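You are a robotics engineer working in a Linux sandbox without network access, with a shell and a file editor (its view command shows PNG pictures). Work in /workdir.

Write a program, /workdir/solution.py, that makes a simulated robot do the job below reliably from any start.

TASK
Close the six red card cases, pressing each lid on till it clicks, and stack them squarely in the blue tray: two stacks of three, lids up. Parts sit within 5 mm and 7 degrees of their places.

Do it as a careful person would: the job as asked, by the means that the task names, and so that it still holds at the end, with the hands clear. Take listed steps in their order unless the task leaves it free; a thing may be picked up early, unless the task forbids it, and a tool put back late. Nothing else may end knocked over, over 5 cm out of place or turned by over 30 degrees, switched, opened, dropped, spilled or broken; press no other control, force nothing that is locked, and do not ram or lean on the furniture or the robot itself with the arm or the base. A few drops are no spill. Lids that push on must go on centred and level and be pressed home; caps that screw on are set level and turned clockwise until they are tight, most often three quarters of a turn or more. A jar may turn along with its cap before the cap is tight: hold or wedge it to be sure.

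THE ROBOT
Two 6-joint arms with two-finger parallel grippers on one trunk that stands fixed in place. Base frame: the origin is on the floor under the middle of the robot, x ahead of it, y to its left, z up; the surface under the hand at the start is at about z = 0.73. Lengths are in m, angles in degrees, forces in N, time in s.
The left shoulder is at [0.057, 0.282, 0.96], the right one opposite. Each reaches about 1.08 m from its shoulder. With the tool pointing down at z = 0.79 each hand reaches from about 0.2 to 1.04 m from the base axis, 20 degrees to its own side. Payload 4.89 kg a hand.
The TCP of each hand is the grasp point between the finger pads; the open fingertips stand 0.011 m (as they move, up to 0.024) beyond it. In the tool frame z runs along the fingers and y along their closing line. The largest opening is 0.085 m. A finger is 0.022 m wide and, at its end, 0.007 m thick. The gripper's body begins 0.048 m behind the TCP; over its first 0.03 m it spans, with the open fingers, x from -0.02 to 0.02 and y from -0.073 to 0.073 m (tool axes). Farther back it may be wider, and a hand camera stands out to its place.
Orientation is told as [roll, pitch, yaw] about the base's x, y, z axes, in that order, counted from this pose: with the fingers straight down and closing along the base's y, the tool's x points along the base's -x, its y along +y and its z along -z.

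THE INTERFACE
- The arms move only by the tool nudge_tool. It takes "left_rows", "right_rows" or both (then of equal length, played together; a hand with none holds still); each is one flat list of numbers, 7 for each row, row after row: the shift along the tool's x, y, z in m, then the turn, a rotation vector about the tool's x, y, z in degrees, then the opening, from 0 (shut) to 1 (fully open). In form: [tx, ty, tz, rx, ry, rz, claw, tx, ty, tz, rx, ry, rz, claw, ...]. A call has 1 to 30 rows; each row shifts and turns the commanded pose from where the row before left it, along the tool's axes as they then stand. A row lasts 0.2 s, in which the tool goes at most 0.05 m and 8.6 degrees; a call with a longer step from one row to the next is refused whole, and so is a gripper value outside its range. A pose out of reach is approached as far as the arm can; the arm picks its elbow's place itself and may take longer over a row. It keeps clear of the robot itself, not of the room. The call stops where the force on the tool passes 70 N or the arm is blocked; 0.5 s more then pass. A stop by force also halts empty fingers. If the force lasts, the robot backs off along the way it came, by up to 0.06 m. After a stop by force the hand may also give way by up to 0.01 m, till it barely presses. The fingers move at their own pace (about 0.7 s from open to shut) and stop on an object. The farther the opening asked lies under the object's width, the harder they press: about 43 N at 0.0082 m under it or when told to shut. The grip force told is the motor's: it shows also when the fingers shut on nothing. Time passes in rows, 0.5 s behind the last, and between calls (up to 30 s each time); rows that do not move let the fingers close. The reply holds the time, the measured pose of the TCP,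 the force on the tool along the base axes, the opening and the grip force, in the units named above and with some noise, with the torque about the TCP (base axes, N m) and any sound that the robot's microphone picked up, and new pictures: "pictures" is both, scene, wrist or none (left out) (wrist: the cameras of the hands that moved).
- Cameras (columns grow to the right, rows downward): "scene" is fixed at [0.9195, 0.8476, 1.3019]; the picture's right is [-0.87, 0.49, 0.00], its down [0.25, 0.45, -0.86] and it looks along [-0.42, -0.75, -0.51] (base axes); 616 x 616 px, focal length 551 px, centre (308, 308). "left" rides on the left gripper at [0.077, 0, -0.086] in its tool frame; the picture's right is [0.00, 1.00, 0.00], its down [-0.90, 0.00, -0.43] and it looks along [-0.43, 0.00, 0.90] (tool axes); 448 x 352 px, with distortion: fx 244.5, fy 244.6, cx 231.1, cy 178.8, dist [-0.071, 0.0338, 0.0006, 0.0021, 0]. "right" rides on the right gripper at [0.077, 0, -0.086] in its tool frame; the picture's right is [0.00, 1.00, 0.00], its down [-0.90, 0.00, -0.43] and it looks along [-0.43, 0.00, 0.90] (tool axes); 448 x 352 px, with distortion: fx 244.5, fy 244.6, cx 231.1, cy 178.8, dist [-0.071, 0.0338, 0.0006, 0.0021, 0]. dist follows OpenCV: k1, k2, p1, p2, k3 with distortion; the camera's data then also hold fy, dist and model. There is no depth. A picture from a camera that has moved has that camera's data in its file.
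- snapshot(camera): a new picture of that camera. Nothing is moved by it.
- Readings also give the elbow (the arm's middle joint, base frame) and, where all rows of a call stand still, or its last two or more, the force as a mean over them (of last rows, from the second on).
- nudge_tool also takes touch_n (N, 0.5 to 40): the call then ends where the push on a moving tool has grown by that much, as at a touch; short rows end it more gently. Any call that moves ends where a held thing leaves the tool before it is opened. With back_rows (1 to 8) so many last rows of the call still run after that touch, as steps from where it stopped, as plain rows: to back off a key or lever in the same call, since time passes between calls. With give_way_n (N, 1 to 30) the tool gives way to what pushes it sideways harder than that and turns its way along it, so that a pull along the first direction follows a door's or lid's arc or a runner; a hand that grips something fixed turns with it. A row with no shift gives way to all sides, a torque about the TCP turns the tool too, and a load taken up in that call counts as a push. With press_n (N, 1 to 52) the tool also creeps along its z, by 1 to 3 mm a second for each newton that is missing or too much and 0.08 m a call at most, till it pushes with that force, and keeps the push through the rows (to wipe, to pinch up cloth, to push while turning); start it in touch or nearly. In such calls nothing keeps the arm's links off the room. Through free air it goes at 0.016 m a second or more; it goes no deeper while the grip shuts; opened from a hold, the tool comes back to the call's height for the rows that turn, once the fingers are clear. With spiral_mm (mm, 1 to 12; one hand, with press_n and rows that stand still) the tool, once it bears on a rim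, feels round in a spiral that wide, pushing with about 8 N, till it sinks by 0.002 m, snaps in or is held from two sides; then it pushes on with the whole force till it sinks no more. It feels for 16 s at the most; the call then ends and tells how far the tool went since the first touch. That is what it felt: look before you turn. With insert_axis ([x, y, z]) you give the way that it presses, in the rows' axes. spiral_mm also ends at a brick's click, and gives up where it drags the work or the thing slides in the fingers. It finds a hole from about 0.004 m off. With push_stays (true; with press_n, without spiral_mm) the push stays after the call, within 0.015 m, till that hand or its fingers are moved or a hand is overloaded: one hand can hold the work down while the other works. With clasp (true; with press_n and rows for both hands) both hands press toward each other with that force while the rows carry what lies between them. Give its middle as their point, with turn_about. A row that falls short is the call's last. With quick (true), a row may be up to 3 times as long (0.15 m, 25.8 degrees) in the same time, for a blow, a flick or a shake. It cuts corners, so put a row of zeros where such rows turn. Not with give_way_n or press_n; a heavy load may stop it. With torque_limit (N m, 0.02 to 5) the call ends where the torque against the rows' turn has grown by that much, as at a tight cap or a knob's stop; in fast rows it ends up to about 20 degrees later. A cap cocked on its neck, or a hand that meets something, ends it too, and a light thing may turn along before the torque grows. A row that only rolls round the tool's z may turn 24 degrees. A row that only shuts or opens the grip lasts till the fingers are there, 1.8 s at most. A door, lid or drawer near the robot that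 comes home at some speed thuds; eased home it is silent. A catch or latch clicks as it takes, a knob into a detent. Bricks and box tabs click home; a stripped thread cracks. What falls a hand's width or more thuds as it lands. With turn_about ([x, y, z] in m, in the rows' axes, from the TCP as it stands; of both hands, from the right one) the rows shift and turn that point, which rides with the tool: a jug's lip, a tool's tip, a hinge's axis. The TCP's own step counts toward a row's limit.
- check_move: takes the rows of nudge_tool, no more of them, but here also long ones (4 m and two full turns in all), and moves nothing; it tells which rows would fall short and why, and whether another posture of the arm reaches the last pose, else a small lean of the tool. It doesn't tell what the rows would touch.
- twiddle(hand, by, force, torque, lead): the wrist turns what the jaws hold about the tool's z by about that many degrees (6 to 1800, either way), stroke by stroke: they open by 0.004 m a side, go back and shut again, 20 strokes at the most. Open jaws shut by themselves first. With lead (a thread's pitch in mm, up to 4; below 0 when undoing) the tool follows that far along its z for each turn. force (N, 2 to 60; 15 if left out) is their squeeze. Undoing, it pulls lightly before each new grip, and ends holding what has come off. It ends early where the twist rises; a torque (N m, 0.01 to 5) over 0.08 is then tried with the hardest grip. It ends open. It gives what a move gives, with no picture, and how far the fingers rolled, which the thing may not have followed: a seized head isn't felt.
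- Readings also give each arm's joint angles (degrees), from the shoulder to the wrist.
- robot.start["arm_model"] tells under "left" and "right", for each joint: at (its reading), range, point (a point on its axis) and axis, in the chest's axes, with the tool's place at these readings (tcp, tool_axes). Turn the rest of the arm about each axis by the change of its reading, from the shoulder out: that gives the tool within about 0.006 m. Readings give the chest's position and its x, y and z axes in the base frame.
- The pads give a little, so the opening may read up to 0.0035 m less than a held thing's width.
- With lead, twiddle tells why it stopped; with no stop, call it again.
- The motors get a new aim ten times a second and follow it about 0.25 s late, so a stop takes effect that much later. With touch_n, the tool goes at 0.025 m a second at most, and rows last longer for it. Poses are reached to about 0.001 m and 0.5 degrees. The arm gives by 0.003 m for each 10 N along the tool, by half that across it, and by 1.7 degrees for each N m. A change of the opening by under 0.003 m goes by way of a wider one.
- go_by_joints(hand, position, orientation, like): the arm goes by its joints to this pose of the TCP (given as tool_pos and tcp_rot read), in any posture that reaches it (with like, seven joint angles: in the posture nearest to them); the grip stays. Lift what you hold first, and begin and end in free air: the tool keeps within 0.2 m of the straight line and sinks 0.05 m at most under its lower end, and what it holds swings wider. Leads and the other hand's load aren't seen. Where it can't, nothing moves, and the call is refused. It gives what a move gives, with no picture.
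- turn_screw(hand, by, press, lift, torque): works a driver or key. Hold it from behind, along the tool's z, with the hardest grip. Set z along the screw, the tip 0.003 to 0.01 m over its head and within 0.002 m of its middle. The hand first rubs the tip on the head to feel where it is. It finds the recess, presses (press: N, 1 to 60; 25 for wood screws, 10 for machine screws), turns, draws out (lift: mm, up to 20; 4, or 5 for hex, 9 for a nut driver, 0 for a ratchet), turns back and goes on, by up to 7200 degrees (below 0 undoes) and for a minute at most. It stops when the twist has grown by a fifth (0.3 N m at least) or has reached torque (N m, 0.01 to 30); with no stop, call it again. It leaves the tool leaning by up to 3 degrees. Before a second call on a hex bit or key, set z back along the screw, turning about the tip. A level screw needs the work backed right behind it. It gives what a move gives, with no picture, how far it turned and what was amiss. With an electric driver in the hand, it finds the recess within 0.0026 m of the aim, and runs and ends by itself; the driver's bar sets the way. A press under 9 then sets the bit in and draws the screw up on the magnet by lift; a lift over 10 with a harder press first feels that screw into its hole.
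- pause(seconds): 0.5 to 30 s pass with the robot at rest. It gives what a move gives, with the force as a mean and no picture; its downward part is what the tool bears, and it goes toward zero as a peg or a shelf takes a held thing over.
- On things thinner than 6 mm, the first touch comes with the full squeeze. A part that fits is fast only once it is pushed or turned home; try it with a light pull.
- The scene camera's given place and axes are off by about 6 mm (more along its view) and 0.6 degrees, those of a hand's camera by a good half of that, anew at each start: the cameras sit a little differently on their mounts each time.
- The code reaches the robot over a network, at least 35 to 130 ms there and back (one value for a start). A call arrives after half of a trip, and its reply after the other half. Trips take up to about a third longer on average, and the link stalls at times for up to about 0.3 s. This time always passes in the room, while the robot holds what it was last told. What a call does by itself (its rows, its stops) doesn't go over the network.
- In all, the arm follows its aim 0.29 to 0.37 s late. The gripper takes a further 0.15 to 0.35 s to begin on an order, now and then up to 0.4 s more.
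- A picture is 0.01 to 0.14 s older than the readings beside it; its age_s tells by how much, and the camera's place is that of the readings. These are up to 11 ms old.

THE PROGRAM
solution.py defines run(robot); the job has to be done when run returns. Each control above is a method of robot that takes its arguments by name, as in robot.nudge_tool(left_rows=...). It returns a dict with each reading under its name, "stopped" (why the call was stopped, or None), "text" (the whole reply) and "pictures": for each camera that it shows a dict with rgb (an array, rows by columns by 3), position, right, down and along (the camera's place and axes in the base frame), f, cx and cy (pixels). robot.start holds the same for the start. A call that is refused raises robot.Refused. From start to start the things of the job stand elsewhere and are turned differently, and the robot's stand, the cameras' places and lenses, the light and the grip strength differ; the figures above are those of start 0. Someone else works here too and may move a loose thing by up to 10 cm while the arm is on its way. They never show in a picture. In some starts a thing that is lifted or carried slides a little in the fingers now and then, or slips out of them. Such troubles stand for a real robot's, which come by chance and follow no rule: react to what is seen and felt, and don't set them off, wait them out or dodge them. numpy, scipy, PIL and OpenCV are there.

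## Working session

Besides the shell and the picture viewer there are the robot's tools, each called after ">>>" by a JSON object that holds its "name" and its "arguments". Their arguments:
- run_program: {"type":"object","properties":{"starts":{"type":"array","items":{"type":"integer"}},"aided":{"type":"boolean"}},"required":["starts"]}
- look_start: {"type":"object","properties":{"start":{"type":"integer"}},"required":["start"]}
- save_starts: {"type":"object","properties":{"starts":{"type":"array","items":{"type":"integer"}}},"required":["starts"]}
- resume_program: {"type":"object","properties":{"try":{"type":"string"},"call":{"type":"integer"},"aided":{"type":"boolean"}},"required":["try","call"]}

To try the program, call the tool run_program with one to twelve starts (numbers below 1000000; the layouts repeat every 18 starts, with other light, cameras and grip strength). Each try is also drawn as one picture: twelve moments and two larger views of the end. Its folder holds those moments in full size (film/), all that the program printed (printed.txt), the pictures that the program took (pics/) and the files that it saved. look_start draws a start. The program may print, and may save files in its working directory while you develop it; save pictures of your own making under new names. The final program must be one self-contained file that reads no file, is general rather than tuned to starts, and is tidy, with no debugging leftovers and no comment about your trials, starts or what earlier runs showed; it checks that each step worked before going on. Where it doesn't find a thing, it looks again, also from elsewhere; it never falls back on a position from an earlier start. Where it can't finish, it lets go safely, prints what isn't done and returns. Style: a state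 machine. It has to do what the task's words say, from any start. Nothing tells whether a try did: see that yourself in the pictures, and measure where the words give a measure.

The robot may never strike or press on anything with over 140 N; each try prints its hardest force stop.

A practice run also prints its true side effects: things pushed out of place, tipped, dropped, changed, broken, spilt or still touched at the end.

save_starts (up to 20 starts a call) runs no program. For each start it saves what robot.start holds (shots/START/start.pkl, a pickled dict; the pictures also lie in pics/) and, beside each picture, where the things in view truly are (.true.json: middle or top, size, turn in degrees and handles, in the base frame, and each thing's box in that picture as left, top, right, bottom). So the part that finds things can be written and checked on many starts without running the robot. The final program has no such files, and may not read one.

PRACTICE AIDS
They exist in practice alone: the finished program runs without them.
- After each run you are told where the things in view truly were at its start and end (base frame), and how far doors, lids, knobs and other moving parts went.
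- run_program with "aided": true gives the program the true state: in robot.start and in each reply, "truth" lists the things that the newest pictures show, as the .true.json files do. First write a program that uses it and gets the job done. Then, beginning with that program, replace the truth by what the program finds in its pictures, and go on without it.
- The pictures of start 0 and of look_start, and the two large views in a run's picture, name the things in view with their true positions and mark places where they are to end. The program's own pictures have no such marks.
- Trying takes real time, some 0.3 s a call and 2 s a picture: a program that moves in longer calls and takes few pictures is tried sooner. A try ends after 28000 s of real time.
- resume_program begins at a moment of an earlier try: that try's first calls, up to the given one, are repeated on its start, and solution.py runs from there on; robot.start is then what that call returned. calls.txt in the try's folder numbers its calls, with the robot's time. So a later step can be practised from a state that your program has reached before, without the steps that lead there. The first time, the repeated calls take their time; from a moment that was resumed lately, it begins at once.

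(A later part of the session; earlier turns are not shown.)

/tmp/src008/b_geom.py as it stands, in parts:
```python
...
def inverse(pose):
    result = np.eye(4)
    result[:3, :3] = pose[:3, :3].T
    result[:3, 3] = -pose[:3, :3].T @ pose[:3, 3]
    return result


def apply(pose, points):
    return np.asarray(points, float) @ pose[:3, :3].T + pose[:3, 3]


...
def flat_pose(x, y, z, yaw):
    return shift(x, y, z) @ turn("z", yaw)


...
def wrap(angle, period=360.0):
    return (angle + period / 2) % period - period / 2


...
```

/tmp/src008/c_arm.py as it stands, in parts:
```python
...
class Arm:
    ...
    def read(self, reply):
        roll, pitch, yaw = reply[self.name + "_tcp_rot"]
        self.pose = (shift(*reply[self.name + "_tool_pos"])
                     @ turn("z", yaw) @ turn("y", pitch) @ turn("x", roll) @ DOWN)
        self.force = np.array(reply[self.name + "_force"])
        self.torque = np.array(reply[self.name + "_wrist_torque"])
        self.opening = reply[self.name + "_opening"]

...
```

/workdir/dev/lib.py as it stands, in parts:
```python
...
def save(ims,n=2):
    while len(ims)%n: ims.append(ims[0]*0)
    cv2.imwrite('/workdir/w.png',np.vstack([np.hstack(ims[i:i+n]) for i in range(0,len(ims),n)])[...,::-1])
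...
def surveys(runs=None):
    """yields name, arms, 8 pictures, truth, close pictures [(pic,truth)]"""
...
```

```bash
cd /workdir && ls dev runs && cat dev/build.sh dev/lib.py dev/fake.py dev/bench.py dev/d6.py && cat dev/rec*.py
```

```text
dev:
base0.py
base1.py
bench.py
build.sh
chk.py
collect.py
d1.py
d2.py
d3.py
d4.py
d5.py
d6.py
d7.py
e1.py
e2.py
e3.py
e4.py
fake.py
grip_geo.py
kin.py
layouts.pkl
lib.py
mont.py
mont2.py
mont3.py
rec.py
rp.py
s1.py
s2.py
seg.py
v1.py
v10.py
v2.py
v3.py
v4.py
v5.py
v6.py
v7.py
v8.py
v9.py

runs:
002_start4
003_start13
004_start13
005_start13
006_start13
007_start18
007_start19
007_start20
007_start21
007_start22
007_start23
007_start24
007_start26
008_start36
008_start37
008_start40
008_start49
009_start1
cd /workdir; cat src/*.py > solution.py; if [ "$1" = rec ]; then cat dev/rec.py >> solution.py; fi; python3 -m py_compile solution.py; rm -rf __pycache__; wc -l solution.py
import glob,pickle,sys
src=''.join(open(f).read() for f in sorted(glob.glob('/workdir/src/*.py')))
exec(compile(src,'all','exec'))
RUNS=[18,19,20,21,22,23,24,26]
def load(r,pre='007'):
    D=pickle.load(open(f'/workdir/runs/{pre}_start{r}/log.pkl','rb'))
    arms={n:Arm(n,D['start']) for n in('left','right')}
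    pics=[Picture(l['pic'],arms[l['hand']]) for l in D['log']]
    truth={}
    for l in D['log']:
        for t in l['truth']: truth[(t['name'],tuple(np.round(t['centre'],2)))]=t
    return D,arms,pics,list(truth.values())
def true_kind(t):
    if 'tray' in t['name']: return TRAY
    if 'base' in t['name']: return BASE
    if 'lid' in t['name']: return UPTURNED if t['tilt']>90 else LID
def nearest(truth,th):
    c=apply(th.pose,[0,0,th.kind.height/2])
    t=min([t for t in truth if true_kind(t)],key=lambda t:np.linalg.norm(c-t['centre']))
    return t,(c-t['centre'])*1000,wrap(yaw_of(th.pose)-t['yaw'],180)
def draw(pic,things,reach=0.003,z=2):
    im=cv2.resize(np.uint8(np.clip(255*(np.clip(pic.rgb,0,255)/255)**0.6,0,255)),None,fx=z,fy=z,interpolation=cv2.INTER_CUBIC)
    for th in things:
        pts,_=pic.outline(th)
        for q in pic.project(apply(th.pose,pts)):
            if abs(q).max()<2000: cv2.circle(im,tuple(np.int32(np.round(((q+.5)*z-.5)*16))),10,(255,255,0),-1,cv2.LINE_AA,4)
        e=pic.edges(th,reach)
        if len(e.points):
            m=e.misfit()[0]; px=pic.project(apply(th.pose,e.points))-m[:,None]*e.normals
            for q in px: cv2.circle(im,tuple(np.int32(np.round(((q+.5)*z-.5)*16))),12,(0,255,255),-1,cv2.LINE_AA,4)
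    return im
def save(ims,n=2):
    while len(ims)%n: ims.append(ims[0]*0)
    cv2.imwrite('/workdir/w.png',np.vstack([np.hstack(ims[i:i+n]) for i in range(0,len(ims),n)])[...,::-1])
KINDS={k.name:k for k in(BASE,LID,UPTURNED,CASE,STACKED)}
class Run:
    def __init__(s,run):
        s.D=pickle.load(open(f'/workdir/runs/{run}/rec.pkl','rb')); s.ctx=pickle.load(open(f'/workdir/runs/{run}/ctx.pkl','rb'))
        s.c={c['i']:c for c in s.ctx if 'cam' in c}; s.arms={n:Arm(n,s.D['start']) for n in('left','right')}
    def pic(s,i,mount=True):
        c=s.c[i]; p=s.D['log'][i][2]['pictures'][c['cam']]; arm=s.arms[c['cam']]
        if mount: arm.mount=c['mount']
        return Picture(dict(p,rgb=cv2.imdecode(p['rgb'],1)),arm)
    def parts(s,i): return [Thing(KINDS[k],p.copy()) for k,p in s.c[i]['parts']]
    def true(s,i): return [Thing(true_kind(t),flat_pose(*t['centre'][:2],t['centre'][2]-true_kind(t).height/2,t['yaw'])) for t in s.c[i]['truth'] if true_kind(t)]
def surveys(runs=None):
    """yields name, arms, 8 pictures, truth, close pictures [(pic,truth)]"""
    for r in RUNS:
        if runs and f'007_start{r}' not in runs: continue
        D,arms,pics,truth=load(r); yield f'007_{r}',arms,pics[:8],truth,[(p,l['truth']) for p,l in zip(pics[8:],D['log'][8:])]
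    for d in sorted(glob.glob('/workdir/runs/*/ctx.pkl')):
        run=d.split('/')[-2]
        if runs and run not in runs: continue
        R=Run(run); ids=[i for i,c in R.c.items() if c['where'].startswith('survey')]
        for k in range(0,len(ids)-7,8):
            for a in R.arms.values(): a.mount=np.eye(4)
            truth={}
            for i in ids[k:k+8]:
                for t in R.c[i]['truth']: truth[(t['name'],tuple(np.round(t['centre'],2)))]=t
            end=ids[k+8] if k+8<len(ids) else 1e9
            yield f'{run}_{k//8}',R.arms,[R.pic(i,False) for i in ids[k:k+8]],list(truth.values()),[(R.pic(i,False),c['truth']) for i,c in R.c.items() if ids[k]<i<end and c['where'].startswith('pick')]
exec(open('/workdir/dev/lib.py').read())
import json,time
np.set_printoptions(precision=3,suppress=True,linewidth=160)
def layout(s):
    T={}
    for c in('scene','left','right'):
        for t in json.load(open(f'/workdir/shots/{s}/pics/000_{c}.true.json'))['things']: T[(t['name'],tuple(t['centre']))]=t
    import os
    if os.path.exists('/workdir/dev/layouts.pkl'):
        L=pickle.load(open('/workdir/dev/layouts.pkl','rb'))
        if s in L: return L[s]
    return list(T.values())
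class Fake:
    class Refused(Exception): pass
    def __init__(s,n,seed=0,trouble=0.0,move=None):
        s.start=pickle.load(open(f'/workdir/shots/{n%18}/start.pkl','rb')); s.rng=np.random.default_rng(seed); s.trouble=trouble
        T=layout(n%18); s.t=0; s.calls=0; s.pics=0; s.notes=[]
        b=[t for t in T if 'board' in t['name']][0]
        M=np.eye(4) if move is None else shift(*move[:2])@shift(*b['centre'][:2])@turn('z',move[2])@shift(*-np.array(b['centre'][:2]))
        s.w=World(Thing(TRAY,M@flat_pose(*b['centre'][:2],BOARD_Z,b['yaw'])@shift(y=.04)))
        for t in T:
            if 'case' in t['name']:
                k=true_kind(t); tilt=abs(wrap(t['tilt'],180)); P=M@flat_pose(*t['centre'],t['yaw'])
                if tilt:
                    loc=apply(inverse(s.w.board),P[:3,3])[:2]; ax=np.argmax(np.abs(loc)-BOARD_HALF); d=s.w.board[:3,ax]*np.sign(loc[ax])
                    R=spin(np.radians(tilt)*np.cross([0,0,1],d)); P[:3,:3]=R[:3,:3]@P[:3,:3]
                s.w.parts.append(Thing(k,P@shift(z=-.011)))
        s.arms={h:Arm(h,s.start) for h in('left','right')}
        for a in s.arms.values():
            a.held=None; a.true_mount=shift(*s.rng.normal(0,.003,3))@spin(s.rng.normal(0,.005,3)); a.f=np.zeros(3); a.tq=np.zeros(3)
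    def note(s,m): s.notes.append(m)
    def support(s,part):
        top=BOARD_Z if s.w.overhang(part.pose[:3,3])<0 else TABLE_Z; rim=None
        pts=apply(part.pose,lattice(np.linspace(-.062,.062,9),np.linspace(-.0395,.0395,7),[0]))
        loc=apply(inverse(s.w.tray.pose),pts)
        if ((abs(loc[:,0])<.106)&(abs(loc[:,1])<.0705)).any():
            top=BOARD_Z+(.004 if ((abs(abs(loc[:,0])-.058)<.043)&(abs(loc[:,1])<.0655)).all() else .014)
        for o in s.w.parts:
            if o is part or any(a.held and a.held[0] is o for a in s.arms.values()) or o.pose[2,3]>part.pose[2,3]+.001: continue
            loc=apply(inverse(o.pose),pts)
            if (np.abs(loc[:,:2])<HALF).all(1).any():
                z=o.pose[2,3]+o.kind.height
                if part.kind is LID and o.kind is BASE:
                    if (np.abs(loc[:,:2])<np.array([.062,.0395])+.0009).all(): z=o.pose[2,3]+.004; rim=o
                if z>top: top=z
        return top,rim
    def nudge_tool(s,touch_n=None,**rows):
        s.calls+=1; stopped=None; heard=''
        R={h[:-5]:np.array(v).reshape(-1,7) for h,v in rows.items()}
        assert len({len(v) for v in R.values()})==1
        for v in R.values():
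            assert len(v)<=30 and np.linalg.norm(v[:,:3],axis=1).max()<=.05 and np.linalg.norm(v[:,3:6],axis=1).max()<=8.6 and 0<=v[:,6].min()<=v[:,6].max()<=1,v
        for i in range(len(v)):
            s.t+=.2
            for h,v in R.items():
                a=s.arms[h]; r=v[i]; sub=10 if touch_n else 2
                for k in range(sub):
                    if k==0: P0=a.aim
                    a.aim=P0@shift(*r[:3]*(k+1)/sub)@spin(np.radians(r[3:6])*(k+1)/sub); a.pose=a.aim; a.f=np.zeros(3); a.tq=np.zeros(3); pen=0
                    if a.held:
                        part,rel=a.held; part.pose=a.pose@rel
                        if part.kind in(LID,UPTURNED) and part.pose[2,2]<-0.0:
                            part.kind=LID if part.kind is UPTURNED else UPTURNED
                            for o in s.arms.values():
                                if o.held and o.held[0] is part: o.held=(part,o.held[1]@TURN_OVER)
                            part.pose=part.pose@TURN_OVER
                        top,base=s.support(part); pen=top-part.pose[2,3]
                        if pen>0.0002 and tilt_of(part.pose)<20:
                            a.pose=raised(a.aim,pen); part.pose=raised(part.pose,pen); a.f[2]=pen/.0003
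                            for o in s.w.of(BASE):
                                if apart(o.pose,part.pose)<.01: c=o.pose[:3,3]-part.pose[:3,3]; c[2]=0; c=c/(np.linalg.norm(c)+1e-9)*.05; a.tq=np.cross(c,a.f)
                            if base is not None and pen>.0025:
                                heard='heard: snap'; s.w.parts.remove(base); part.kind=CASE; part.pose=raised(part.pose,base.pose[2,3]-part.pose[2,3]); a.held=(part,inverse(a.pose)@part.pose)
                            if pen>.008: s.note(f'RAM {pen:.3f}')
                    keep=s.w.parts; s.w.parts=[p for p in keep if not any(o.held and o.held[0] is p for o in s.arms.values())]; hit=s.w.blocked(apply(a.pose,gripper_points(max(a.opening,.002))),-.0003,s.pinched(a)).any(); s.w.parts=keep
                    if hit and not touch_n: s.note(f'COLLISION {h} {a.pose[:3,3]}')
                    if touch_n and (hit or a.f[2]>touch_n): stopped='the force on the tool changed by as much as was asked'; a.aim=a.pose; break
                lo,hi=a.low.copy(),a.high.copy(); a.low=lo-[4,4,8,4,8,4]; a.high=hi+[4,4,4,4,8,4]
                if a.joints(a.pose) is None: s.note(f'SHORT {h} {a.pose[:3,3]}')
                a.low,a.high=lo,hi
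                s.fingers(a,r[6]*.085)
                if a.held and np.linalg.norm(r[:3])>.02 and s.rng.random()<s.trouble*.02:
                    part,rel=a.held
                    if s.rng.random()<.5: a.held=(part,rel@shift(s.rng.normal(0,.005))); s.note('slide')
                    else: a.held=None; a.opening=0; s.settle(part); s.note('slip'); stopped=f'({h} hand): it left the tool'
            if len(R)==2 or True:
                L,Rr=s.arms.values()
                d=np.linalg.norm(apply(L.pose,gripper_points(.085))[:,None]-apply(Rr.pose,gripper_points(.085))[None],axis=2).min() if np.linalg.norm(L.pose[:3,3]-Rr.pose[:3,3])<.35 else 1
                if d<.006: s.note(f'HANDS {d:.3f}')
            if stopped: break
        if s.rng.random()<s.trouble*.01:
            loose=[p for p in s.w.parts if p.lies_flat]
            if loose:
                p=loose[s.rng.integers(len(loose))]; sp=[q for q in s.w.free_spots(p) if .02<apart(q,p.pose)<.1]
                if sp and not any(np.linalg.norm(a.pose[:3,3]-p.pose[:3,3])<.15 for a in s.arms.values()): p.pose=sp[s.rng.integers(len(sp))]; s.note('moved')
        s.t+=.75
        rep=dict(stopped=stopped,text=heard,time=round(s.t,1))
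        for h,a in s.arms.items():
            rep[h+'_tool_pos']=a.pose[:3,3]; rep[h+'_tcp_rot']=Rotation.from_matrix((a.pose@DOWN)[:3,:3]).as_euler('xyz',degrees=True)
            rep[h+'_force']=a.f; rep[h+'_wrist_torque']=a.tq; rep[h+'_opening']=a.opening
        return rep
    def pinched(s,a):
        for p in s.w.parts:
            loc=apply(inverse(p.pose),a.pose[:3,3])
            if a.opening<.03 and p.kind in(BASE,UPTURNED) and (np.abs(loc[:2])<HALF+.02).all() and loc[2]<.07: return p
    def settle(s,part):
        part.pose=flat_pose(*part.pose[:3,3],yaw_of(part.pose)); top,_=s.support(part)
        if part.pose[2,3]-top>.004: s.note(f'DROP {part.pose[2,3]-top:.3f}')
        part.pose[2,3]=top
    def fingers(s,a,want):
        if a.held:
            if want>a.opening:
                part=a.held[0]; a.held=None; a.opening=want
                if not any(o.held and o.held[0] is part for o in s.arms.values()): s.settle(part)
            return
        if want<a.opening-.001 and want<.001:
            tip=apply(a.pose,[0,0,.01])
            for p in s.w.parts:
                loc=apply(inverse(p.pose),tip); rel=inverse(a.pose)@p.pose
                if not -.005<loc[2]<p.kind.height+.002: continue
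                if a.opening>.08 and abs(loc[0])<.06 and abs(loc[1])<.003 and abs(rel[1,1])>.99:
                    if abs(rel[1,3])>.002 or abs(rel[1,0])>.03: s.note(f'OFF {rel[1,3]:.4f} {rel[1,0]:.3f}')
                    rel=spin(np.cross(rel[:3,1],[0,np.sign(rel[1,1]),0]))@rel; rel[1,3]=0; a.held=(p,rel); a.opening=.0798; return
                if a.opening<.03 and p.kind in(BASE,UPTURNED) and abs(np.max(np.abs(loc[:2])-HALF)+.003)<.006: a.held=(p,rel); a.opening=.001; return
        a.opening=want
    def snapshot(s,camera):
        s.pics+=1; a=s.arms[camera]; C=np.eye(4); al=np.array([-.43,0,.9]); al/=np.linalg.norm(al)
        C[:3,:3]=np.column_stack([[0,1,0],np.cross(al,[0,1,0]),al]); C[:3,3]=.077,0,-.086; G=a.pose@C; W=inverse(G@a.true_mount); eye=(G@a.true_mount)[:3,3]
        Z=2; im=np.full((352*Z,448*Z,3),(100,130,110),np.uint8)
        def pr(P):
            Q=apply(W,P)
            if (Q[:,2]<.01).all(): return None
            if (Q[:,2]<.01).any():
                Q=np.array([q for q in Q if q[2]>=.01]+[p+(q-p)*(.01-p[2])/(q[2]-p[2]) for p in Q for q in Q if p[2]<.01<q[2]])
            return cv2.convexHull(np.float32((Q[:,:2]/Q[:,2:]*244.5+[231.1,178.8])*Z-.5))
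        def fill(h,c,clip=None):
            if h is None: return
            if clip is not None:
                ar,h=cv2.intersectConvexConvex(h,clip)
                if h is None: return
            cv2.fillConvexPoly(im,np.int32(np.round(h*16)),c,cv2.LINE_8,4)
        def rect(th,ins,z): x,y=th.kind.half-ins-.0001; return apply(th.pose,lattice((-x,x),(-y,y),[z]))
        fill(pr(rect(Thing(BOARD,s.w.board),0,0)),(140,140,140)); fill(pr(s.w.tray.corners()),(90,130,200))
        for th in sorted(s.w.parts,key=lambda t:(round(t.pose[2,3],2),-np.linalg.norm(t.pose[:3,3]-eye))):
            if apply(inverse(th.pose),eye)[2]<0 and th.kind in(LID,UPTURNED): th=Thing(LID if th.kind is UPTURNED else UPTURNED,th.pose@TURN_OVER)
            fill(pr(np.vstack([rect(th,*p) for p in th.kind.profile])),(70,8,8))
            if th.kind in(LID,CASE): fill(pr(rect(th,*th.kind.profile[-1])),(190,45,45))
            else:
                rim=pr(rect(th,.004,HEIGHT))
                if rim is None: continue
                fill(pr(rect(th,.004,.002)),(180,40,40),rim)
                if th.kind is BASE: fill(pr(apply(th.pose,lattice((DIVIDER-.0005,DIVIDER+.0005),(-.036,.036),(.002,.022)))),(50,5,5),rim)
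        im=cv2.resize(im,(448,352),interpolation=cv2.INTER_AREA)
        return dict(pictures={camera:dict(rgb=im,position=G[:3,3],right=G[:3,0],down=G[:3,1],along=G[:3,2],f=244.5,cx=231.1,cy=178.8)})
    def result(s):
        ok=0
        for pk in(0,1):
            for l in range(3):
                P=s.w.place(pk,l); ok+=any(p.kind is CASE and np.linalg.norm(p.pose[:3,3]-P[:3,3])<.003 for p in s.w.parts)
        return ok
def trial(n,verbose=False,**kw):
    global MAX_TROUBLES
    MAX_TROUBLES=5 if not kw.get('trouble') else 30
    f=Fake(n,**kw)
    if len(f.w.parts)!=12: print(n,'incomplete layout',len(f.w.parts)); return
    seq=[]; t0=time.time(); job=Job(f)
    orig=job.pick
    def pick():
        e=job.errand; g=e.grasp
        seq.append(f"{e.then.name[0]}{e.arm.name[0]}{e.part.kind.name[0] if e.then is State.MOVE else ''}{int(round(tilt_of(g.pose))) or ''}{'w' if g.width<.01 else ''}")
        if verbose: print(seq[-1],e.part.pose[:3,3],round(e.cost,1),None if e.goal is None else e.goal[:3,3])
        return orig()
    job.pick=pick; job.run()
    print(n,'OK' if f.result()==6 else 'FAIL',f'{f.t:.0f}s calls {f.calls} pics {f.pics} cpu {time.time()-t0:.0f}',' '.join(seq),f.notes[:6],flush=True)
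    return f,job
if __name__=='__main__':
    for n in sys.argv[1:]: trial(int(n),len(sys.argv)==2)
exec(open('/workdir/dev/lib.py').read())
np.set_printoptions(precision=2,suppress=True,linewidth=200)
V=dict(chroma=0,glare=0,win=3.5)
for a in sys.argv[1:]:
    k,v=a.split('='); V[k]=float(v)
def edges(self, thing, reach):
        points, runs = self.outline(thing)
        pixels = self.project(apply(thing.pose, points))
        along = self.project(apply(thing.pose, points + 0.001 * runs)) - pixels
        normals = along[:, ::-1] * [-1, 1] / np.maximum(np.linalg.norm(along, axis=1), 1e-9)[:, None]
        scale = self.lens[0, 0] / np.linalg.norm(thing.pose[:3, 3] - self.pose[:3, 3])
        count = int(2 * max(2.5, reach * scale))
        def across(layer, steps):
            return self.sample(layer, pixels[:, None] + steps[..., None] * normals[:, None])
        steps = np.arange(-count - 2, count + 6) / 2
        inside = across(self.mask[thing.kind.colour], steps[None]) > 0.5
        border = inside[:, :-7] & inside[:, 2:-5] & ~inside[:, 3:-4] & ~inside[:, 7:]
        nearness = border / (1 + np.abs(steps[2:-5] - 0.5))
        mid=steps[2 + nearness.argmax(axis=1), None]
        steps = mid + np.arange(-7, 6) / 2
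        colours = across(self.rgb, steps)
        colours = colours + V['chroma']*(colours-colours.mean(axis=2,keepdims=True))
        contrast = np.linalg.norm(colours - colours[:, -1:], axis=2)
        drop = contrast[:, :-2] - contrast[:, 2:]
        before, middle, after = drop[:, :-2], drop[:, 1:-1], drop[:, 2:]
        peaks = middle * ((middle >= before) & (middle >= after)) * np.exp(-(np.arange(-4, 5) / V['win']) ** 2)
        best = np.arange(len(points)), peaks.argmax(axis=1)
        bend = np.minimum((before - 2 * middle + after)[best], -1e-6)
        offset = steps[:, 2:-2][best] + (before - after)[best] / bend / 4
        visible = across(self.clear, steps[:, [0, -1]]).min(axis=1) > 0.9
        peaked=peaks[best]>2
        if V.get('fall'): offset=np.where(peaked,offset,mid[:,0]-V['fall']); peaked|=True
        if V['glare']:
            light=across(self.rgb[...,0],offset[:,None]+np.array([0,.75,1.5,2.25,3,4.5,6]))
            visible&=~(border.any(axis=1)&(light[:,1:4].max(axis=1)>light[:,4:].min(axis=1)*(1+V['glare'])+4))
        found = border.any(axis=1) & peaked & visible
        places = np.sum(pixels * normals, axis=1) + offset
        return Edges(self, thing, points[found], normals[found], places[found], int(visible.sum()),
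                     tolerance=max(1.3, V.get('tol',0.0009) * scale))
if 'src' not in V: Picture.edges=edges
rng=np.random.default_rng(0); S=[]; C=[]
def thing_of(t,n=0.0015):
    k=true_kind(t); return Thing(k,flat_pose(t['centre'][0]+rng.normal(0,n),t['centre'][1]+rng.normal(0,n),BOARD_Z,t['yaw']+rng.normal(0,n*500)))
def flat(t): return true_kind(t) and abs(wrap(t['tilt'],180))<1 and abs(t['foot_top_z'][0]-.742)<.0015 and t['centre'][1]<.65
def err(th,t,m):
    e=th.pose[:3,:3].T@(th.pose[:3,3]-t['centre'])*1000; return [KN.index(th.kind),e[0],e[1],wrap(yaw_of(th.pose)-t['yaw'],180),m]
KN=[BASE,LID,UPTURNED,TRAY]
for name,arms,pics,truth,close in surveys():
    if name[:3]=='008' and name[-1] in'2345' and not close: continue
    T=[t for t in truth if flat(t)]; th=[thing_of(t) for t in T]
    for r in((0.012,0.006,0.003),(0.004,0.003)): M=fit(th,pics,[spread(.01,.0002,.1,6)]*len(th),r,list(arms.values()))
    S+=[err(*x) for x in zip(th,T,M)]
    if V.get('show'):
        E=np.array([[*t['centre'][:2],*((p.pose[:2,3]-t['centre'][:2])*1000)] for p,t in zip(th,T)]); y0=np.mean(E[:,1])
        print(name,'L',E[E[:,1]>y0,2:].mean(0),E[E[:,1]>y0,2:].std(0),'R',E[E[:,1]<y0,2:].mean(0),E[E[:,1]<y0,2:].std(0),*[difference(a.mount,np.eye(4))*[1e3,1e3,1e3,57,57,57] for a in arms.values()]); continue
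    for pic,tr in close:
        for t in filter(flat,tr):
            p=thing_of(t)
            if p.kind is TRAY or pic.edges(p,.003).expected<60: continue
            pts,_=pic.outline(p); vis=(pic.sample(pic.clear,pic.project(apply(p.pose,pts)))>.9).reshape(4,40).mean(1)
            if vis[2:].min()<.5 or vis[:2].max()<.5: continue
            m,=fit([p],[pic],[spread(.012,.0001,.02,6)],(.012,.005,.003)); C.append(err(p,t,m))
print(V)
for n,A in(('survey',np.array(S)),('close',np.array(C))):
    for k in range(4):
        a=A[A[:,0]==k]
        if len(a): print(' ',n,KN[k].name[:4],len(a),'rms',np.sqrt((a[:,1:4]**2).mean(0)),'max',np.abs(a[:,1:4]).max(0),'match min/10%/med',np.percentile(a[:,4],[0,10,50]))
exec(open('/workdir/dev/fake.py').read().split('if __name__')[0])
L={}
for n in range(18):
    T=layout(n)
    if n+18 in RUNS:
        T=list({(t['name'],tuple(np.round(t['centre'],2))):t for t in T+load(n+18)[3]}.values())
    if not [t for t in T if 'board' in t['name']]:
        t=max([t for t in T if t['tilt']>90],key=lambda t:t['centre'][1]); yaw=t['yaw']-2; T.append(dict(name='board',centre=list(apply(flat_pose(*t['centre'],yaw),[.36,-.1085,0])),yaw=yaw,tilt=0))
    L[n]=T
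    b=[t for t in T if 'board' in t['name']][0]; B=inverse(flat_pose(*b['centre'][:2],.742,b['yaw']))
    if n>14: print(n,np.round(b['centre'][:2],3),b['yaw'],len([t for t in T if 'case' in t['name']]),' '.join('%s(%d,%d,%d%s)'%(true_kind(t).name[0].upper(),*(apply(B,t['centre'])[:2]*1000),wrap(t['yaw']-b['yaw'],180),'' if abs(wrap(t['tilt'],180))<1 else 't') for t in sorted([t for t in T if 'case' in t['name']],key=lambda t:tuple(np.round(apply(B,t['centre'])[1::-1]/.11)))))
pickle.dump(L,open('/workdir/dev/layouts.pkl','wb'))
a=Arm('left',pickle.load(open('/workdir/shots/0/start.pkl','rb'))); print(a.root,a.upper,a.fore,a.offset,a.wrist,a.hand,a.low,a.high)
for run in('008_start37','008_start40','008_start49'):
    R=Run(run)
    for i,(n,k,rep) in enumerate(R.D['log']):
        if n=='nudge_tool' and ((run[-2:]=='40' and 'forearm' in (rep['stopped'] or '')) or (i+1 in R.c and 'hand_over' in R.c[i+1]['where'])):
            for a in R.arms.values():
                a.read(rep); q=np.array(rep[a.name+'_joint angles']); c=a.pose[:3,3]-a.hand*a.pose[:3,2]
                print(run,i,a.name,q,'tcp',a.pose[:3,3],'z',a.pose[:3,2],'centre',c,'end z',a.root[2]+a.upper*np.cos(np.radians(q[1]))+a.fore*np.cos(np.radians(q[1]+q[3])),a.joints(a.pose))


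import pickle as _pickle, traceback as _tb
class _Rec:
    def __init__(s, r): s.r=r; s.start=r.start; s.Refused=r.Refused; s.log=[]; s.state=''
    def __getattr__(s, name):
        def call(**kw):
            try: rep=getattr(s.r,name)(**kw)
            except s.r.Refused as e:
                s.log.append((name,kw,str(e))); raise
            keep=dict(rep); keep['pictures']={c:dict(p,rgb=cv2.imencode('.png',p['rgb'])[1]) for c,p in (rep.get('pictures') or {}).items()}
            s.log.append((name,kw,keep)); return rep
        return call
def run(robot):
    rec=_Rec(robot)
    try: Job(rec).run()
    except Exception: print(_tb.format_exc()[-900:])
    finally: _pickle.dump(dict(start=robot.start,log=rec.log),open('rec.pkl','wb'))
```

View /workdir/start0/pics/000_scene.png

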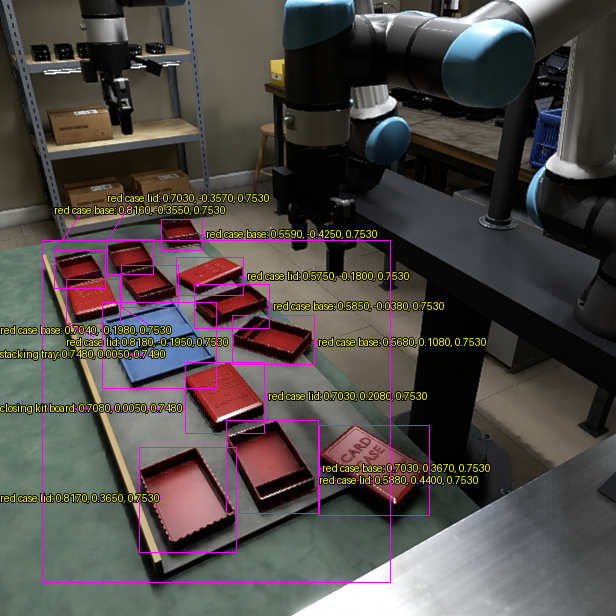

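```bash
cd /workdir && cat > dev/r1.py <<'EOF'
exec(open('/workdir/dev/lib.py').read())
ims=[]
for name,arms,pics,truth,close in surveys():
    if name[:3]=='008' and name[-1]!='0': continue
    b=[t for t in truth if 'board' in t['name']]; t=[t for t in truth if 'tray' in t['name']][0]
    if b:
        b=b[0]; B=inverse(flat_pose(*b['centre'][:2],.742,b['yaw'])); print(name,np.round(apply(B,t['centre'])*1000,1),round(wrap(t['yaw']-b['yaw'],180),2))
    ims.append(np.uint8(np.clip(pics[len(ims)%2].rgb,0,255)))
save(ims,4)
EOF
OMP_NUM_THREADS=1 python3 dev/r1.py
```

```text
007_18 [ 0. 40.  7.] 0.0
007_19 [ 0. 40.  7.] 0.0
007_20 [ 0. 40.  7.] 0.0
007_21 [ 0. 40.  7.] 0.0
007_22 [ 0. 40.  7.] 0.0
007_23 [ 0. 40.  7.] 0.0
007_24 [ 0. 40.  7.] 0.0
007_26 [ 0.  39.6  7. ] 0.0
008_start36_0 [ 0. 40.  7.] 0.0
008_start37_0 [ 0. 40.  7.] 0.0
008_start40_0 [ 0. 40.  7.] 0.0
008_start49_0 [ 0. 40.  7.] 0.0
```

View /workdir/w.png

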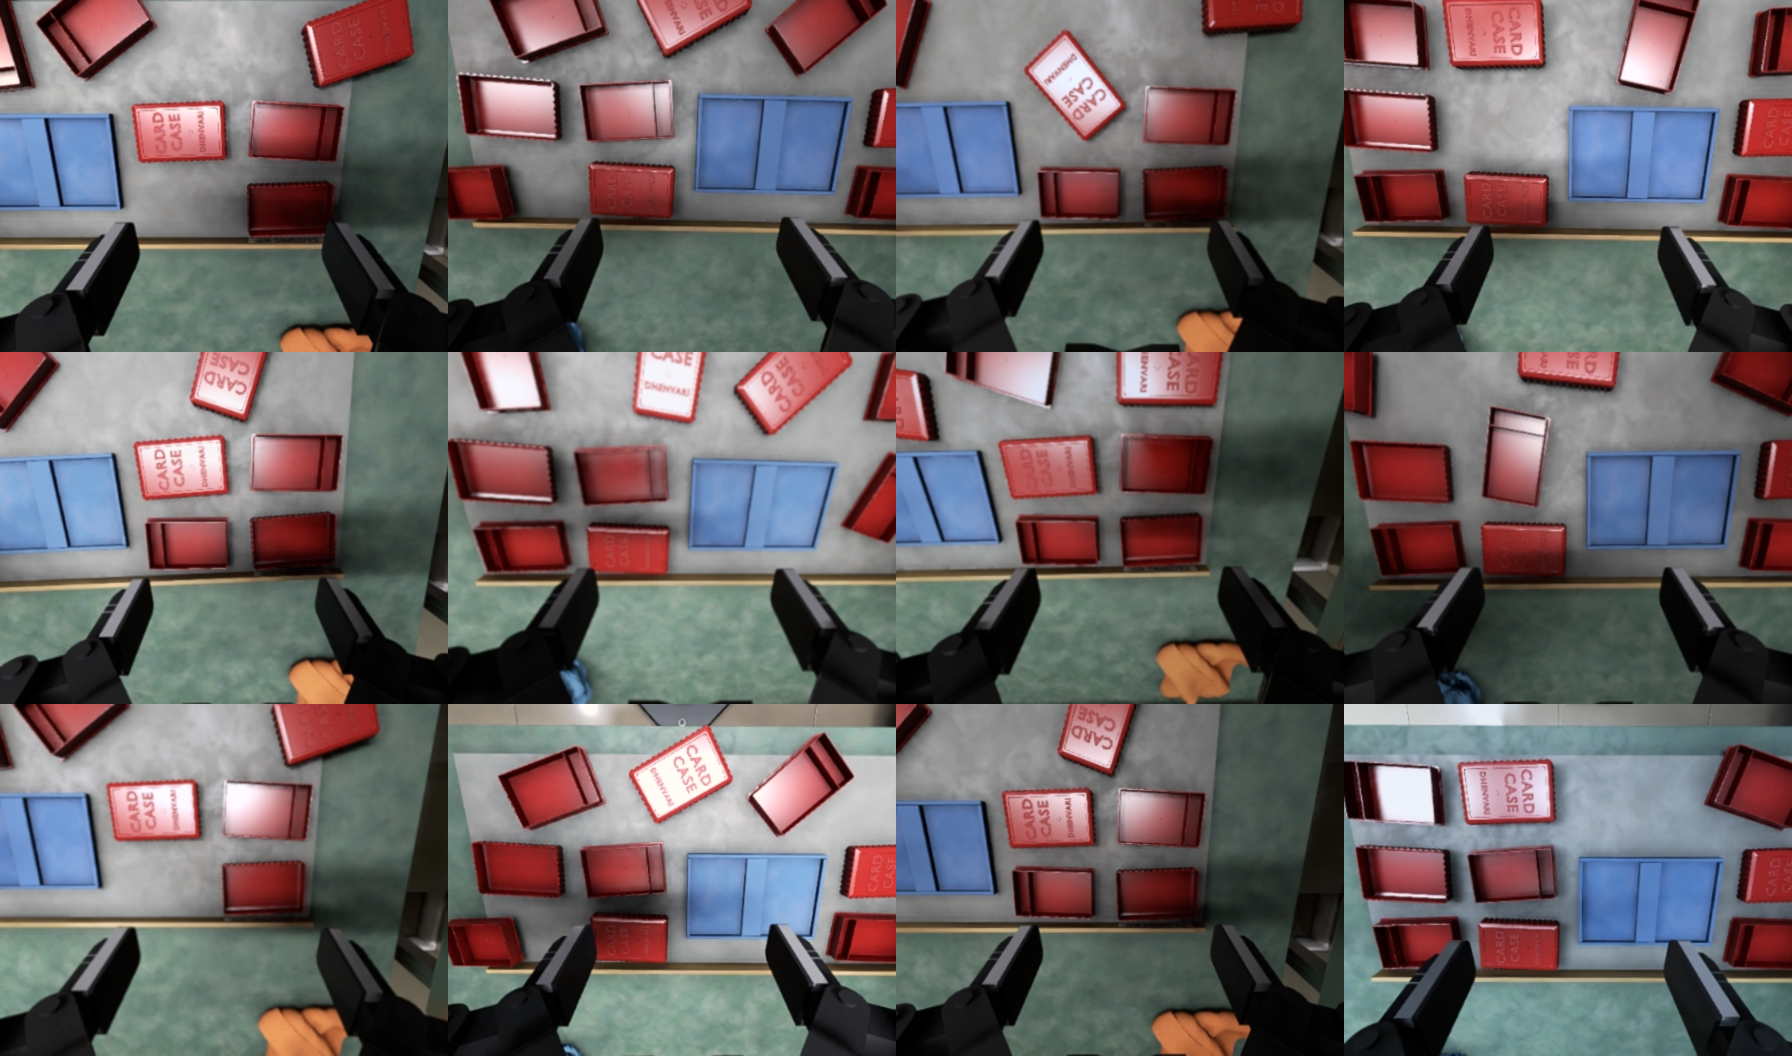

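```bash
cd /workdir && (OMP_NUM_THREADS=1 python3 dev/bench.py chroma=2 glare=0.08 > /tmp/b1 2>&1 & OMP_NUM_THREADS=1 python3 dev/bench.py chroma=2 > /tmp/b2 2>&1; wait; cat /tmp/b1 /tmp/b2); cat dev/rp.py dev/d2.py dev/s1.py
```

```text
{'chroma': 2.0, 'glare': 0.08, 'win': 3.5}
  survey base 147 rms [0.9  0.94 0.3 ] max [2.27 2.52 1.39] match min/10%/med [0.53 0.76 0.94]
  survey lid 107 rms [0.86 0.7  0.22] max [1.54 1.89 0.66] match min/10%/med [0.66 0.83 0.93]
  survey uptu 44 rms [0.84 0.9  0.18] max [1.72 1.62 0.48] match min/10%/med [0.46 0.8  0.94]
  survey tray 26 rms [0.68 0.72 0.12] max [1.19 1.43 0.25] match min/10%/med [0.46 0.49 0.89]
  close base 36 rms [1.02 0.78 0.37] max [2.36 1.44 0.88] match min/10%/med [0.5  0.56 0.74]
  close lid 18 rms [2.39 0.77 0.65] max [7.23 1.99 2.  ] match min/10%/med [0.21 0.39 0.85]
  close uptu 16 rms [1.18 0.79 0.26] max [2.29 1.29 0.59] match min/10%/med [0.34 0.42 0.66]
{'chroma': 2.0, 'glare': 0, 'win': 3.5}
  survey base 147 rms [0.88 0.97 0.25] max [1.92 2.8  0.79] match min/10%/med [0.61 0.72 0.89]
  survey lid 107 rms [0.85 0.69 0.27] max [1.67 1.74 1.13] match min/10%/med [0.57 0.79 0.92]
  survey uptu 44 rms [0.86 0.98 0.18] max [1.67 1.86 0.4 ] match min/10%/med [0.71 0.77 0.95]
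  survey tray 26 rms [0.68 0.69 0.13] max [1.31 1.32 0.26] match min/10%/med [0.46 0.49 0.87]
  close base 36 rms [1.11 0.79 0.53] max [2.5  1.44 1.17] match min/10%/med [0.48 0.57 0.72]
  close lid 18 rms [4.03 0.77 0.63] max [12.05  2.09  2.3 ] match min/10%/med [0.23 0.38 0.75]
  close uptu 27 rms [1.07 0.84 0.24] max [2.3  1.69 0.61] match min/10%/med [0.5  0.57 0.65]
# replay a recorded try with the code that ran it; usage: rp.py RUN [from to]
import sys,pickle,re,inspect
def setup(run):
    code=open(f'/workdir/runs/{run}/solution.py').read().split('\nimport pickle as _pickle')[0]
    G={'__name__':'sol'}; import types; m=types.ModuleType('sol'); sys.modules['sol']=m; G=m.__dict__
    exec(compile(code,'sol','exec'),G); return G
class End(BaseException): pass
class Replay:
    class Refused(Exception): pass
    def __init__(s,run,hook=None):
        D=pickle.load(open(f'/workdir/runs/{run}/rec.pkl','rb')); s.start=D['start']; s.log=D['log']; s.i=0; s.hook=hook
    def get(s,i):
        import cv2
        rep=dict(s.log[i][2]); rep['pictures']={c:dict(p,rgb=cv2.imdecode(p['rgb'],1)) for c,p in rep['pictures'].items()}; return rep
    def __getattr__(s,name):
        def call(**kw):
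            if s.i>=len(s.log): raise End
            n,k,rep=s.log[s.i]; assert n==name,(s.i,n,name)
            if isinstance(rep,str): s.i+=1; raise s.Refused(rep)
            rep=s.get(s.i); s.i+=1
            if s.hook: s.hook(s.i-1,name,kw,rep)
            return rep
        return call
def where():
    return '/'.join(f.function for f in inspect.stack(0)[::-1] if f.filename=='sol' and f.function not in('run','play','go','<listcomp>'))
if __name__=='__main__':
    import numpy as np
    np.set_printoptions(precision=1,suppress=True,linewidth=200,floatmode='fixed')
    G=setup(sys.argv[1]); lo,hi=(int(sys.argv[2]),int(sys.argv[3])) if len(sys.argv)>2 else (0,0)
    def hook(i,name,kw,rep):
        if not lo<=i<=hi: return
        if name=='snapshot': print(i,where(),'pic',kw['camera']); return
        for a in job.robot.arms:
            if a.name+'_rows' in kw:
                p=np.array(rep[a.name+'_tool_pos'])*1000
                print(i,where(),a.name[0],len(kw[a.name+'_rows'])//7,'t',rep['time'],p,'err',p-a.aim[:3,3]*1000,'F',np.array(rep[a.name+'_force']),'T',[round(x,2) for x in rep[a.name+'_wrist_torque']],rep[a.name+'_opening'],re.sub('stopped in row|the commanded.*| hand|the force on the tool','',rep['stopped'] or '')[:60],*[l for l in rep['text'].split('\n') if l.startswith('heard')])
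    link=Replay(sys.argv[1],hook); job=G['Job'](link)
    G['print']=lambda *a: print('   >>',link.i-1,*a)
    try: job.run()
    except End: pass
# collect all pictures of recorded runs together with true things and calibrated mounts
import sys; sys.path.insert(0,'/workdir/dev')
from rp import *
import numpy as np, copy, pickle
for run in sys.argv[1:]:
    G=setup(run); out=[]
    def hook(i,name,kw,rep):
        if name=='snapshot':
            arm=[a for a in job.robot.arms if a.name==kw['camera']][0]
            w=job.world
            out.append(dict(i=i,where=where(),cam=kw['camera'],mount=arm.mount.copy(),pose=arm.pose.copy(),truth=rep.get('truth'),
                parts=[(p.kind.name,p.pose.copy()) for p in w.parts] if w else [],tray=w.tray.pose.copy() if w else None,
                errand=(job.errand.part.kind.name,job.errand.part.pose.copy(),job.errand.grasp.pose.copy()) if job.errand else None,
                loads={a.name:(l.part.kind.name,l.part.pose.copy()) for a,l in job.loads.items()}))
    link=Replay(run,hook); job=G['Job'](link)
    G['print']=lambda *a: out.append(dict(i=link.i-1,where='PRINT '+' '.join(a)))
    try: job.run()
    except End: pass
    pickle.dump(out,open(f'/workdir/runs/{run}/ctx.pkl','wb'))
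exec(open('/workdir/dev/lib.py').read())
np.set_printoptions(precision=2,suppress=True,linewidth=200)
for name,arms,pics,truth,close in surveys(sys.argv[1:]):
    t=[t for t in truth if 'tray' in t['name']][0]
    job=Job.__new__(Job); job.world=World(Thing(TRAY,flat_pose(*t['centre'][:2],BOARD_Z,t['yaw']))); job.calibrated=False
    job.robot=type('R',(),dict(arms=list(arms.values())))
    parts=job.find_parts(pics); rows=[]
    for p in parts:
        t,e,y=nearest(truth,p); div=-min(wall_shade(p,pics,[(0,s*DIVIDER)]) for s in(-1,1))
        rows.append((true_kind(t).name[0].upper(),round(openness(p,pics),2),round(div,2),'' if true_kind(t) is p.kind else '<<'+p.kind.name+str(t['centre'])))
    print(name,len(parts),' '.join('%s%.2f/%.2f%s'%r for r in sorted(rows)),flush=True)
```

```bash
cd /workdir && OMP_NUM_THREADS=1 python3 dev/rp.py 008_start49 14 75 | cut -c1-200; cat runs/008_start49/printed.txt | head -20
```

```text
14 survey/look_with_both/look pic right
15 survey/look_with_both l 22 t 19.1 [746.6 361.0 923.1] err [-0.3 -0.2  0.1] F [ 0.1 -0.2  0.0] T [-0.01, 0.04, -0.02] 0.0854 
15 survey/look_with_both r 22 t 19.1 [ 747.8 -129.0  922.2] err [-0.1 -0.2 -0.7] F [-0.3  0.6 -0.1] T [-0.02, 0.0, -0.01] 0.085 
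16 survey/look_with_both/look pic left
17 survey/look_with_both/look pic right
18 pick/park r 10 t 25.4 [ 447.6 -419.4 1000.0] err [-2.4  0.6  0.0] F [-0.6  0.9  0.1] T [0.02, -0.03, -0.02] 0.085 
19 pick/travel l 22 t 30.5 [867.8 453.0 808.9] err [ 0.8 -0.4 -0.0] F [ 0.9  0.7 -0.4] T [0.03, -0.02, 0.01] 0.0854 
20 pick/look pic left
21 pick l 2 t 31.8 [867.3 452.2 791.8] err [ 0.2 -1.4 -0.1] F [-0.4  0.4  0.1] T [0.03, 0.01, 0.0] 0.0854 
22 pick/feel l 7 t 33.6 [867.5 453.5 773.5] err [ 0.4 -0.1 11.6] F [-0.2  0.1 -0.3] T [0.02, 0.01, -0.02] 0.0854  6 (left):  changed by as much as was asked; 
   >> 22 PICK: a finger came down on something
23 recover/empty_hands l 2 t 34.8 [865.9 480.6 815.7] err [-0.5  0.6 -0.2] F [-0.1 -0.3  0.4] T [-0.01, 0.0, 0.01] 0.0854 
24 survey/look_with_both l 14 t 38.4 [ 789.5  344.6 1021.1] err [-2.1  0.4 -1.8] F [-0.1 -0.6 -1.1] T [-0.01, 0.01, 0.03] 0.0854 
24 survey/look_with_both r 14 t 38.4 [ 708.6  -81.7 1022.5] err [-0.7  3.7 -0.4] F [0.0 0.4 0.0] T [-0.01, 0.01, 0.03] 0.085 
25 survey/look_with_both/look pic left
26 survey/look_with_both/look pic right
27 survey/look_with_both l 7 t 40.8 [ 707.8  154.7 1022.0] err [-2.8  0.1 -0.9] F [ 0.0 -0.1 -0.5] T [0.03, 0.03, 0.0] 0.0854 
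27 survey/look_with_both r 7 t 40.8 [ 786.2 -278.1 1021.4] err [-2.1 -2.3 -1.5] F [0.2 0.0 0.4] T [0.05, 0.02, -0.03] 0.085 
28 survey/look_with_both/look pic left
29 survey/look_with_both/look pic right
30 survey/look_with_both l 12 t 44.2 [722.4 221.1 922.8] err [ 0.4 -1.7 -0.1] F [ 0.9  0.3 -0.3] T [-0.02, 0.02, 0.02] 0.0854 
30 survey/look_with_both r 12 t 44.2 [ 719.3 -267.8  924.0] err [-0.2 -0.6  1.1] F [0.4 0.3 0.0] T [0.03, 0.01, -0.02] 0.085 
31 survey/look_with_both/look pic left
32 survey/look_with_both/look pic right
33 survey/look_with_both l 22 t 49.6 [722.5 335.8 922.7] err [-0.1 -0.4 -0.2] F [ 0.5  0.4 -0.6] T [-0.03, 0.02, -0.03] 0.0854 
33 survey/look_with_both r 22 t 49.6 [ 720.0 -154.0  923.3] err [-0.1 -0.2  0.4] F [-0.8  0.2 -0.7] T [-0.01, -0.04, 0.04] 0.085 
34 survey/look_with_both/look pic left
35 survey/look_with_both/look pic right
36 pick/park l 10 t 56.0 [450.9 419.0 999.1] err [ 0.9 -1.0 -0.9] F [-0.8  1.1  0.3] T [0.02, -0.01, -0.01] 0.0854 
37 pick/travel r 7 t 58.1 [ 751.8 -346.1  809.3] err [ 1.8 -0.5  0.4] F [-1.1  0.1 -0.6] T [-0.02, -0.01, 0.03] 0.085 
38 pick/look pic right
39 pick r 2 t 59.4 [ 751.6 -346.9  792.4] err [ 0.6 -0.1  0.5] F [-0.8 -0.5  0.4] T [0.04, 0.05, -0.01] 0.085 
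40 pick/feel r 8 t 61.8 [ 751.4 -346.5  760.8] err [ 0.4  0.3 -1.1] F [0.0 0.6 0.6] T [0.0, 0.06, 0.04] 0.085 
41 pick/take/grip r 1 t 63.8 [ 751.5 -346.6  761.2] err [ 0.4  0.1 -0.4] F [ 0.6 -0.5  3.1] T [0.03, -0.03, -0.03] 0.0801 
42 pick r 2 t 65.0 [ 751.6 -346.3  809.2] err [0.5 0.4 0.6] F [ 0.2  0.7 -1.1] T [-0.04, 0.02, 0.05] 0.0801 
43 hand_over/travel r 26 t 71.0 [717.0  33.9 899.2] err [-0.5 -0.3 -0.8] F [ 0.2  0.0 -0.7] T [0.01, 0.0, 0.0] 0.0801 
44 hand_over/travel l 13 t 74.3 [773.2 133.9 892.4] err [-1.0  1.8 -2.4] F [-0.2 -0.1 -0.1] T [0.01, -0.03, 0.01] 0.0854 
45 hand_over l 3 t 75.7 [752.8  98.4 882.7] err [-0.7  1.8  0.6] F [-0.1  0.5  0.4] T [0.02, 0.02, -0.02] 0.0854 
46 hand_over/look pic left
47 hand_over l 2 t 77.0 [743.7  78.2 875.6] err [ 0.1 -0.2  0.7] F [-1.0  1.0  0.8] T [-0.01, 0.02, -0.02] 0.0854 
48 hand_over/feel l 7 t 79.1 [731.9  57.1 868.2] err [ 0.4 -0.7  0.8] F [-0.2 -0.3 -0.6] T [-0.02, 0.0, 0.01] 0.0854 
49 hand_over/take/grip l 1 t 81.1 [731.9  57.4 868.1] err [ 0.3 -0.2  0.5] F [-3.0  1.2 -0.1] T [-0.27, -0.03, -0.13] 0.0799 
50 hand_over/release/grip r 1 t 82.9 [717.7  33.5 898.9] err [ 0.3 -0.6 -0.9] F [ 0.5 -0.2  0.8] T [-0.04, -0.02, 0.04] 0.0851 
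51 hand_over r 2 t 84.2 [678.3 -32.3 920.0] err [-0.4  0.6 -0.2] F [ 0.9  0.1 -0.5] T [0.01, -0.02, 0.0] 0.0851 
52 hand_over/park r 12 t 87.4 [ 451.2 -421.1 1002.3] err [ 1.2 -1.1  2.3] F [ 0.1  0.5 -0.2] T [0.02, -0.01, 0.01] 0.0851 
53 close/sight l 13 t 90.7 [761.4 542.2 809.8] err [ 1.0 -2.2  0.7] F [-0.1  0.0 -0.5] T [-0.03, -0.03, 0.02] 0.0799 
54 close/sight/look pic left
55 close/sight l 5 t 92.6 [755.3 440.9 808.0] err [ 1.1 -1.2 -0.9] F [ 0.2  0.4 -0.2] T [0.01, -0.01, -0.01] 0.0799 
56 close/sight/look pic left
   >> 56 CLOSE: the base is not where it was
57 recover/empty_hands/put_on_board/set_down/travel l 10 t 95.7 [659.9  52.1 803.3] err [-0.1  1.2  1.4] F [-0.4 -0.5  0.1] T [0.03, -0.02, -0.02] 0.0799 
58 recover/empty_hands/put_on_board/set_down/approach/feel l 6 t 97.7 [659.3  50.7 781.0] err [-0.7 -0.2  1.1] F [0.4 0.4 0.4] T [0.04, -0.03, -0.03] 0.0799 
59 recover/empty_hands/put_on_board/set_down/feel l 7 t 99.6 [660.2  49.8 762.6] err [ 0.2 -1.1  6.7] F [-0.3  0.2 -0.3] T [-0.04, 0.03, 0.04] 0.0799  7 (left):  changed by as much as was asked; 
60 recover/empty_hands/put_on_board/set_down/release/grip l 1 t 100.9 [660.1  49.9 762.7] err [-0.1  0.1  0.1] F [ 0.6 -1.0  0.0] T [-0.01, -0.01, 0.0] 0.0851 
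61 recover/empty_hands/put_on_board/set_down l 2 t 102.1 [659.9  50.0 809.2] err [-0.3  0.2 -0.4] F [-0.1 -0.3  0.5] T [0.0, 0.0, 0.01] 0.0851 
62 survey/look_with_both l 13 t 105.4 [ 802.1  394.2 1023.4] err [-0.7  0.1  0.5] F [0.5 0.0 0.4] T [-0.01, -0.03, -0.01] 0.0851 
62 survey/look_with_both r 13 t 105.4 [ 722.7  -38.1 1022.4] err [-0.3 -2.1 -0.5] F [0.5 0.6 0.4] T [0.01, -0.01, 0.0] 0.0851 
63 survey/look_with_both/look pic left
64 survey/look_with_both/look pic right
65 survey/look_with_both l 7 t 107.8 [ 725.0  203.5 1024.4] err [ 2.1 -0.5  1.5] F [ 0.2  0.4 -0.4] T [0.01, 0.02, 0.0] 0.0851 
65 survey/look_with_both r 7 t 107.8 [ 804.5 -226.7 1022.9] err [ 1.4 -0.8  0.0] F [ 0.1 -0.2 -0.3] T [-0.01, 0.01, 0.06] 0.0851 
66 survey/look_with_both/look pic left
67 survey/look_with_both/look pic right
68 survey/look_with_both l 12 t 111.2 [733.5 272.2 923.2] err [-0.5 -0.1  0.3] F [ 0.3  0.9 -0.3] T [-0.01, 0.0, 0.01] 0.0851 
68 survey/look_with_both r 12 t 111.2 [ 734.3 -218.5  924.1] err [ 0.1 -0.8  1.2] F [ 1.5 -0.2 -0.2] T [0.0, 0.01, 0.01] 0.0851 
69 survey/look_with_both/look pic left
70 survey/look_with_both/look pic right
71 survey/look_with_both l 22 t 116.6 [734.2 385.6 923.0] err [ 0.2 -0.2  0.1] F [0.3 0.2 0.3] T [0.01, 0.01, 0.0] 0.0851 
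71 survey/look_with_both r 22 t 116.6 [ 734.8 -103.7  924.7] err [0.6 0.5 1.8] F [ 0.2 -0.2  0.6] T [0.03, -0.01, 0.02] 0.0851 
72 survey/look_with_both/look pic left
73 survey/look_with_both/look pic right
   >> 73 SURVEY: the parts that show do not add up to six cases
74 recover/empty_hands l 2 t 120.3 [736.6 376.5 972.8] err [0.9 0.2 0.8] F [-0.1  0.0 -0.1] T [-0.01, -0.03, 0.02] 0.0851 
75 recover/empty_hands r 2 t 121.5 [ 735.3 -113.6  973.5] err [-0.7 -0.1  1.0] F [ 0.5  0.0 -0.4] T [0.03, 0.02, 0.01] 0.0851 
   >> 92 PICK: a finger came down on something
   >> 116 CLOSE: the base is not where it was
   >> 138 PICK: a finger came down on something
   >> 139 Not done: 6 cases are not stacked, and 6 of them are not closed.
PICK: a finger came down on something
CLOSE: the base is not where it was
SURVEY: the parts that show do not add up to six cases
PICK: a finger came down on something
CLOSE: the base is not where it was
PICK: a finger came down on something
Not done: 6 cases are not stacked, and 6 of them are not closed.
```

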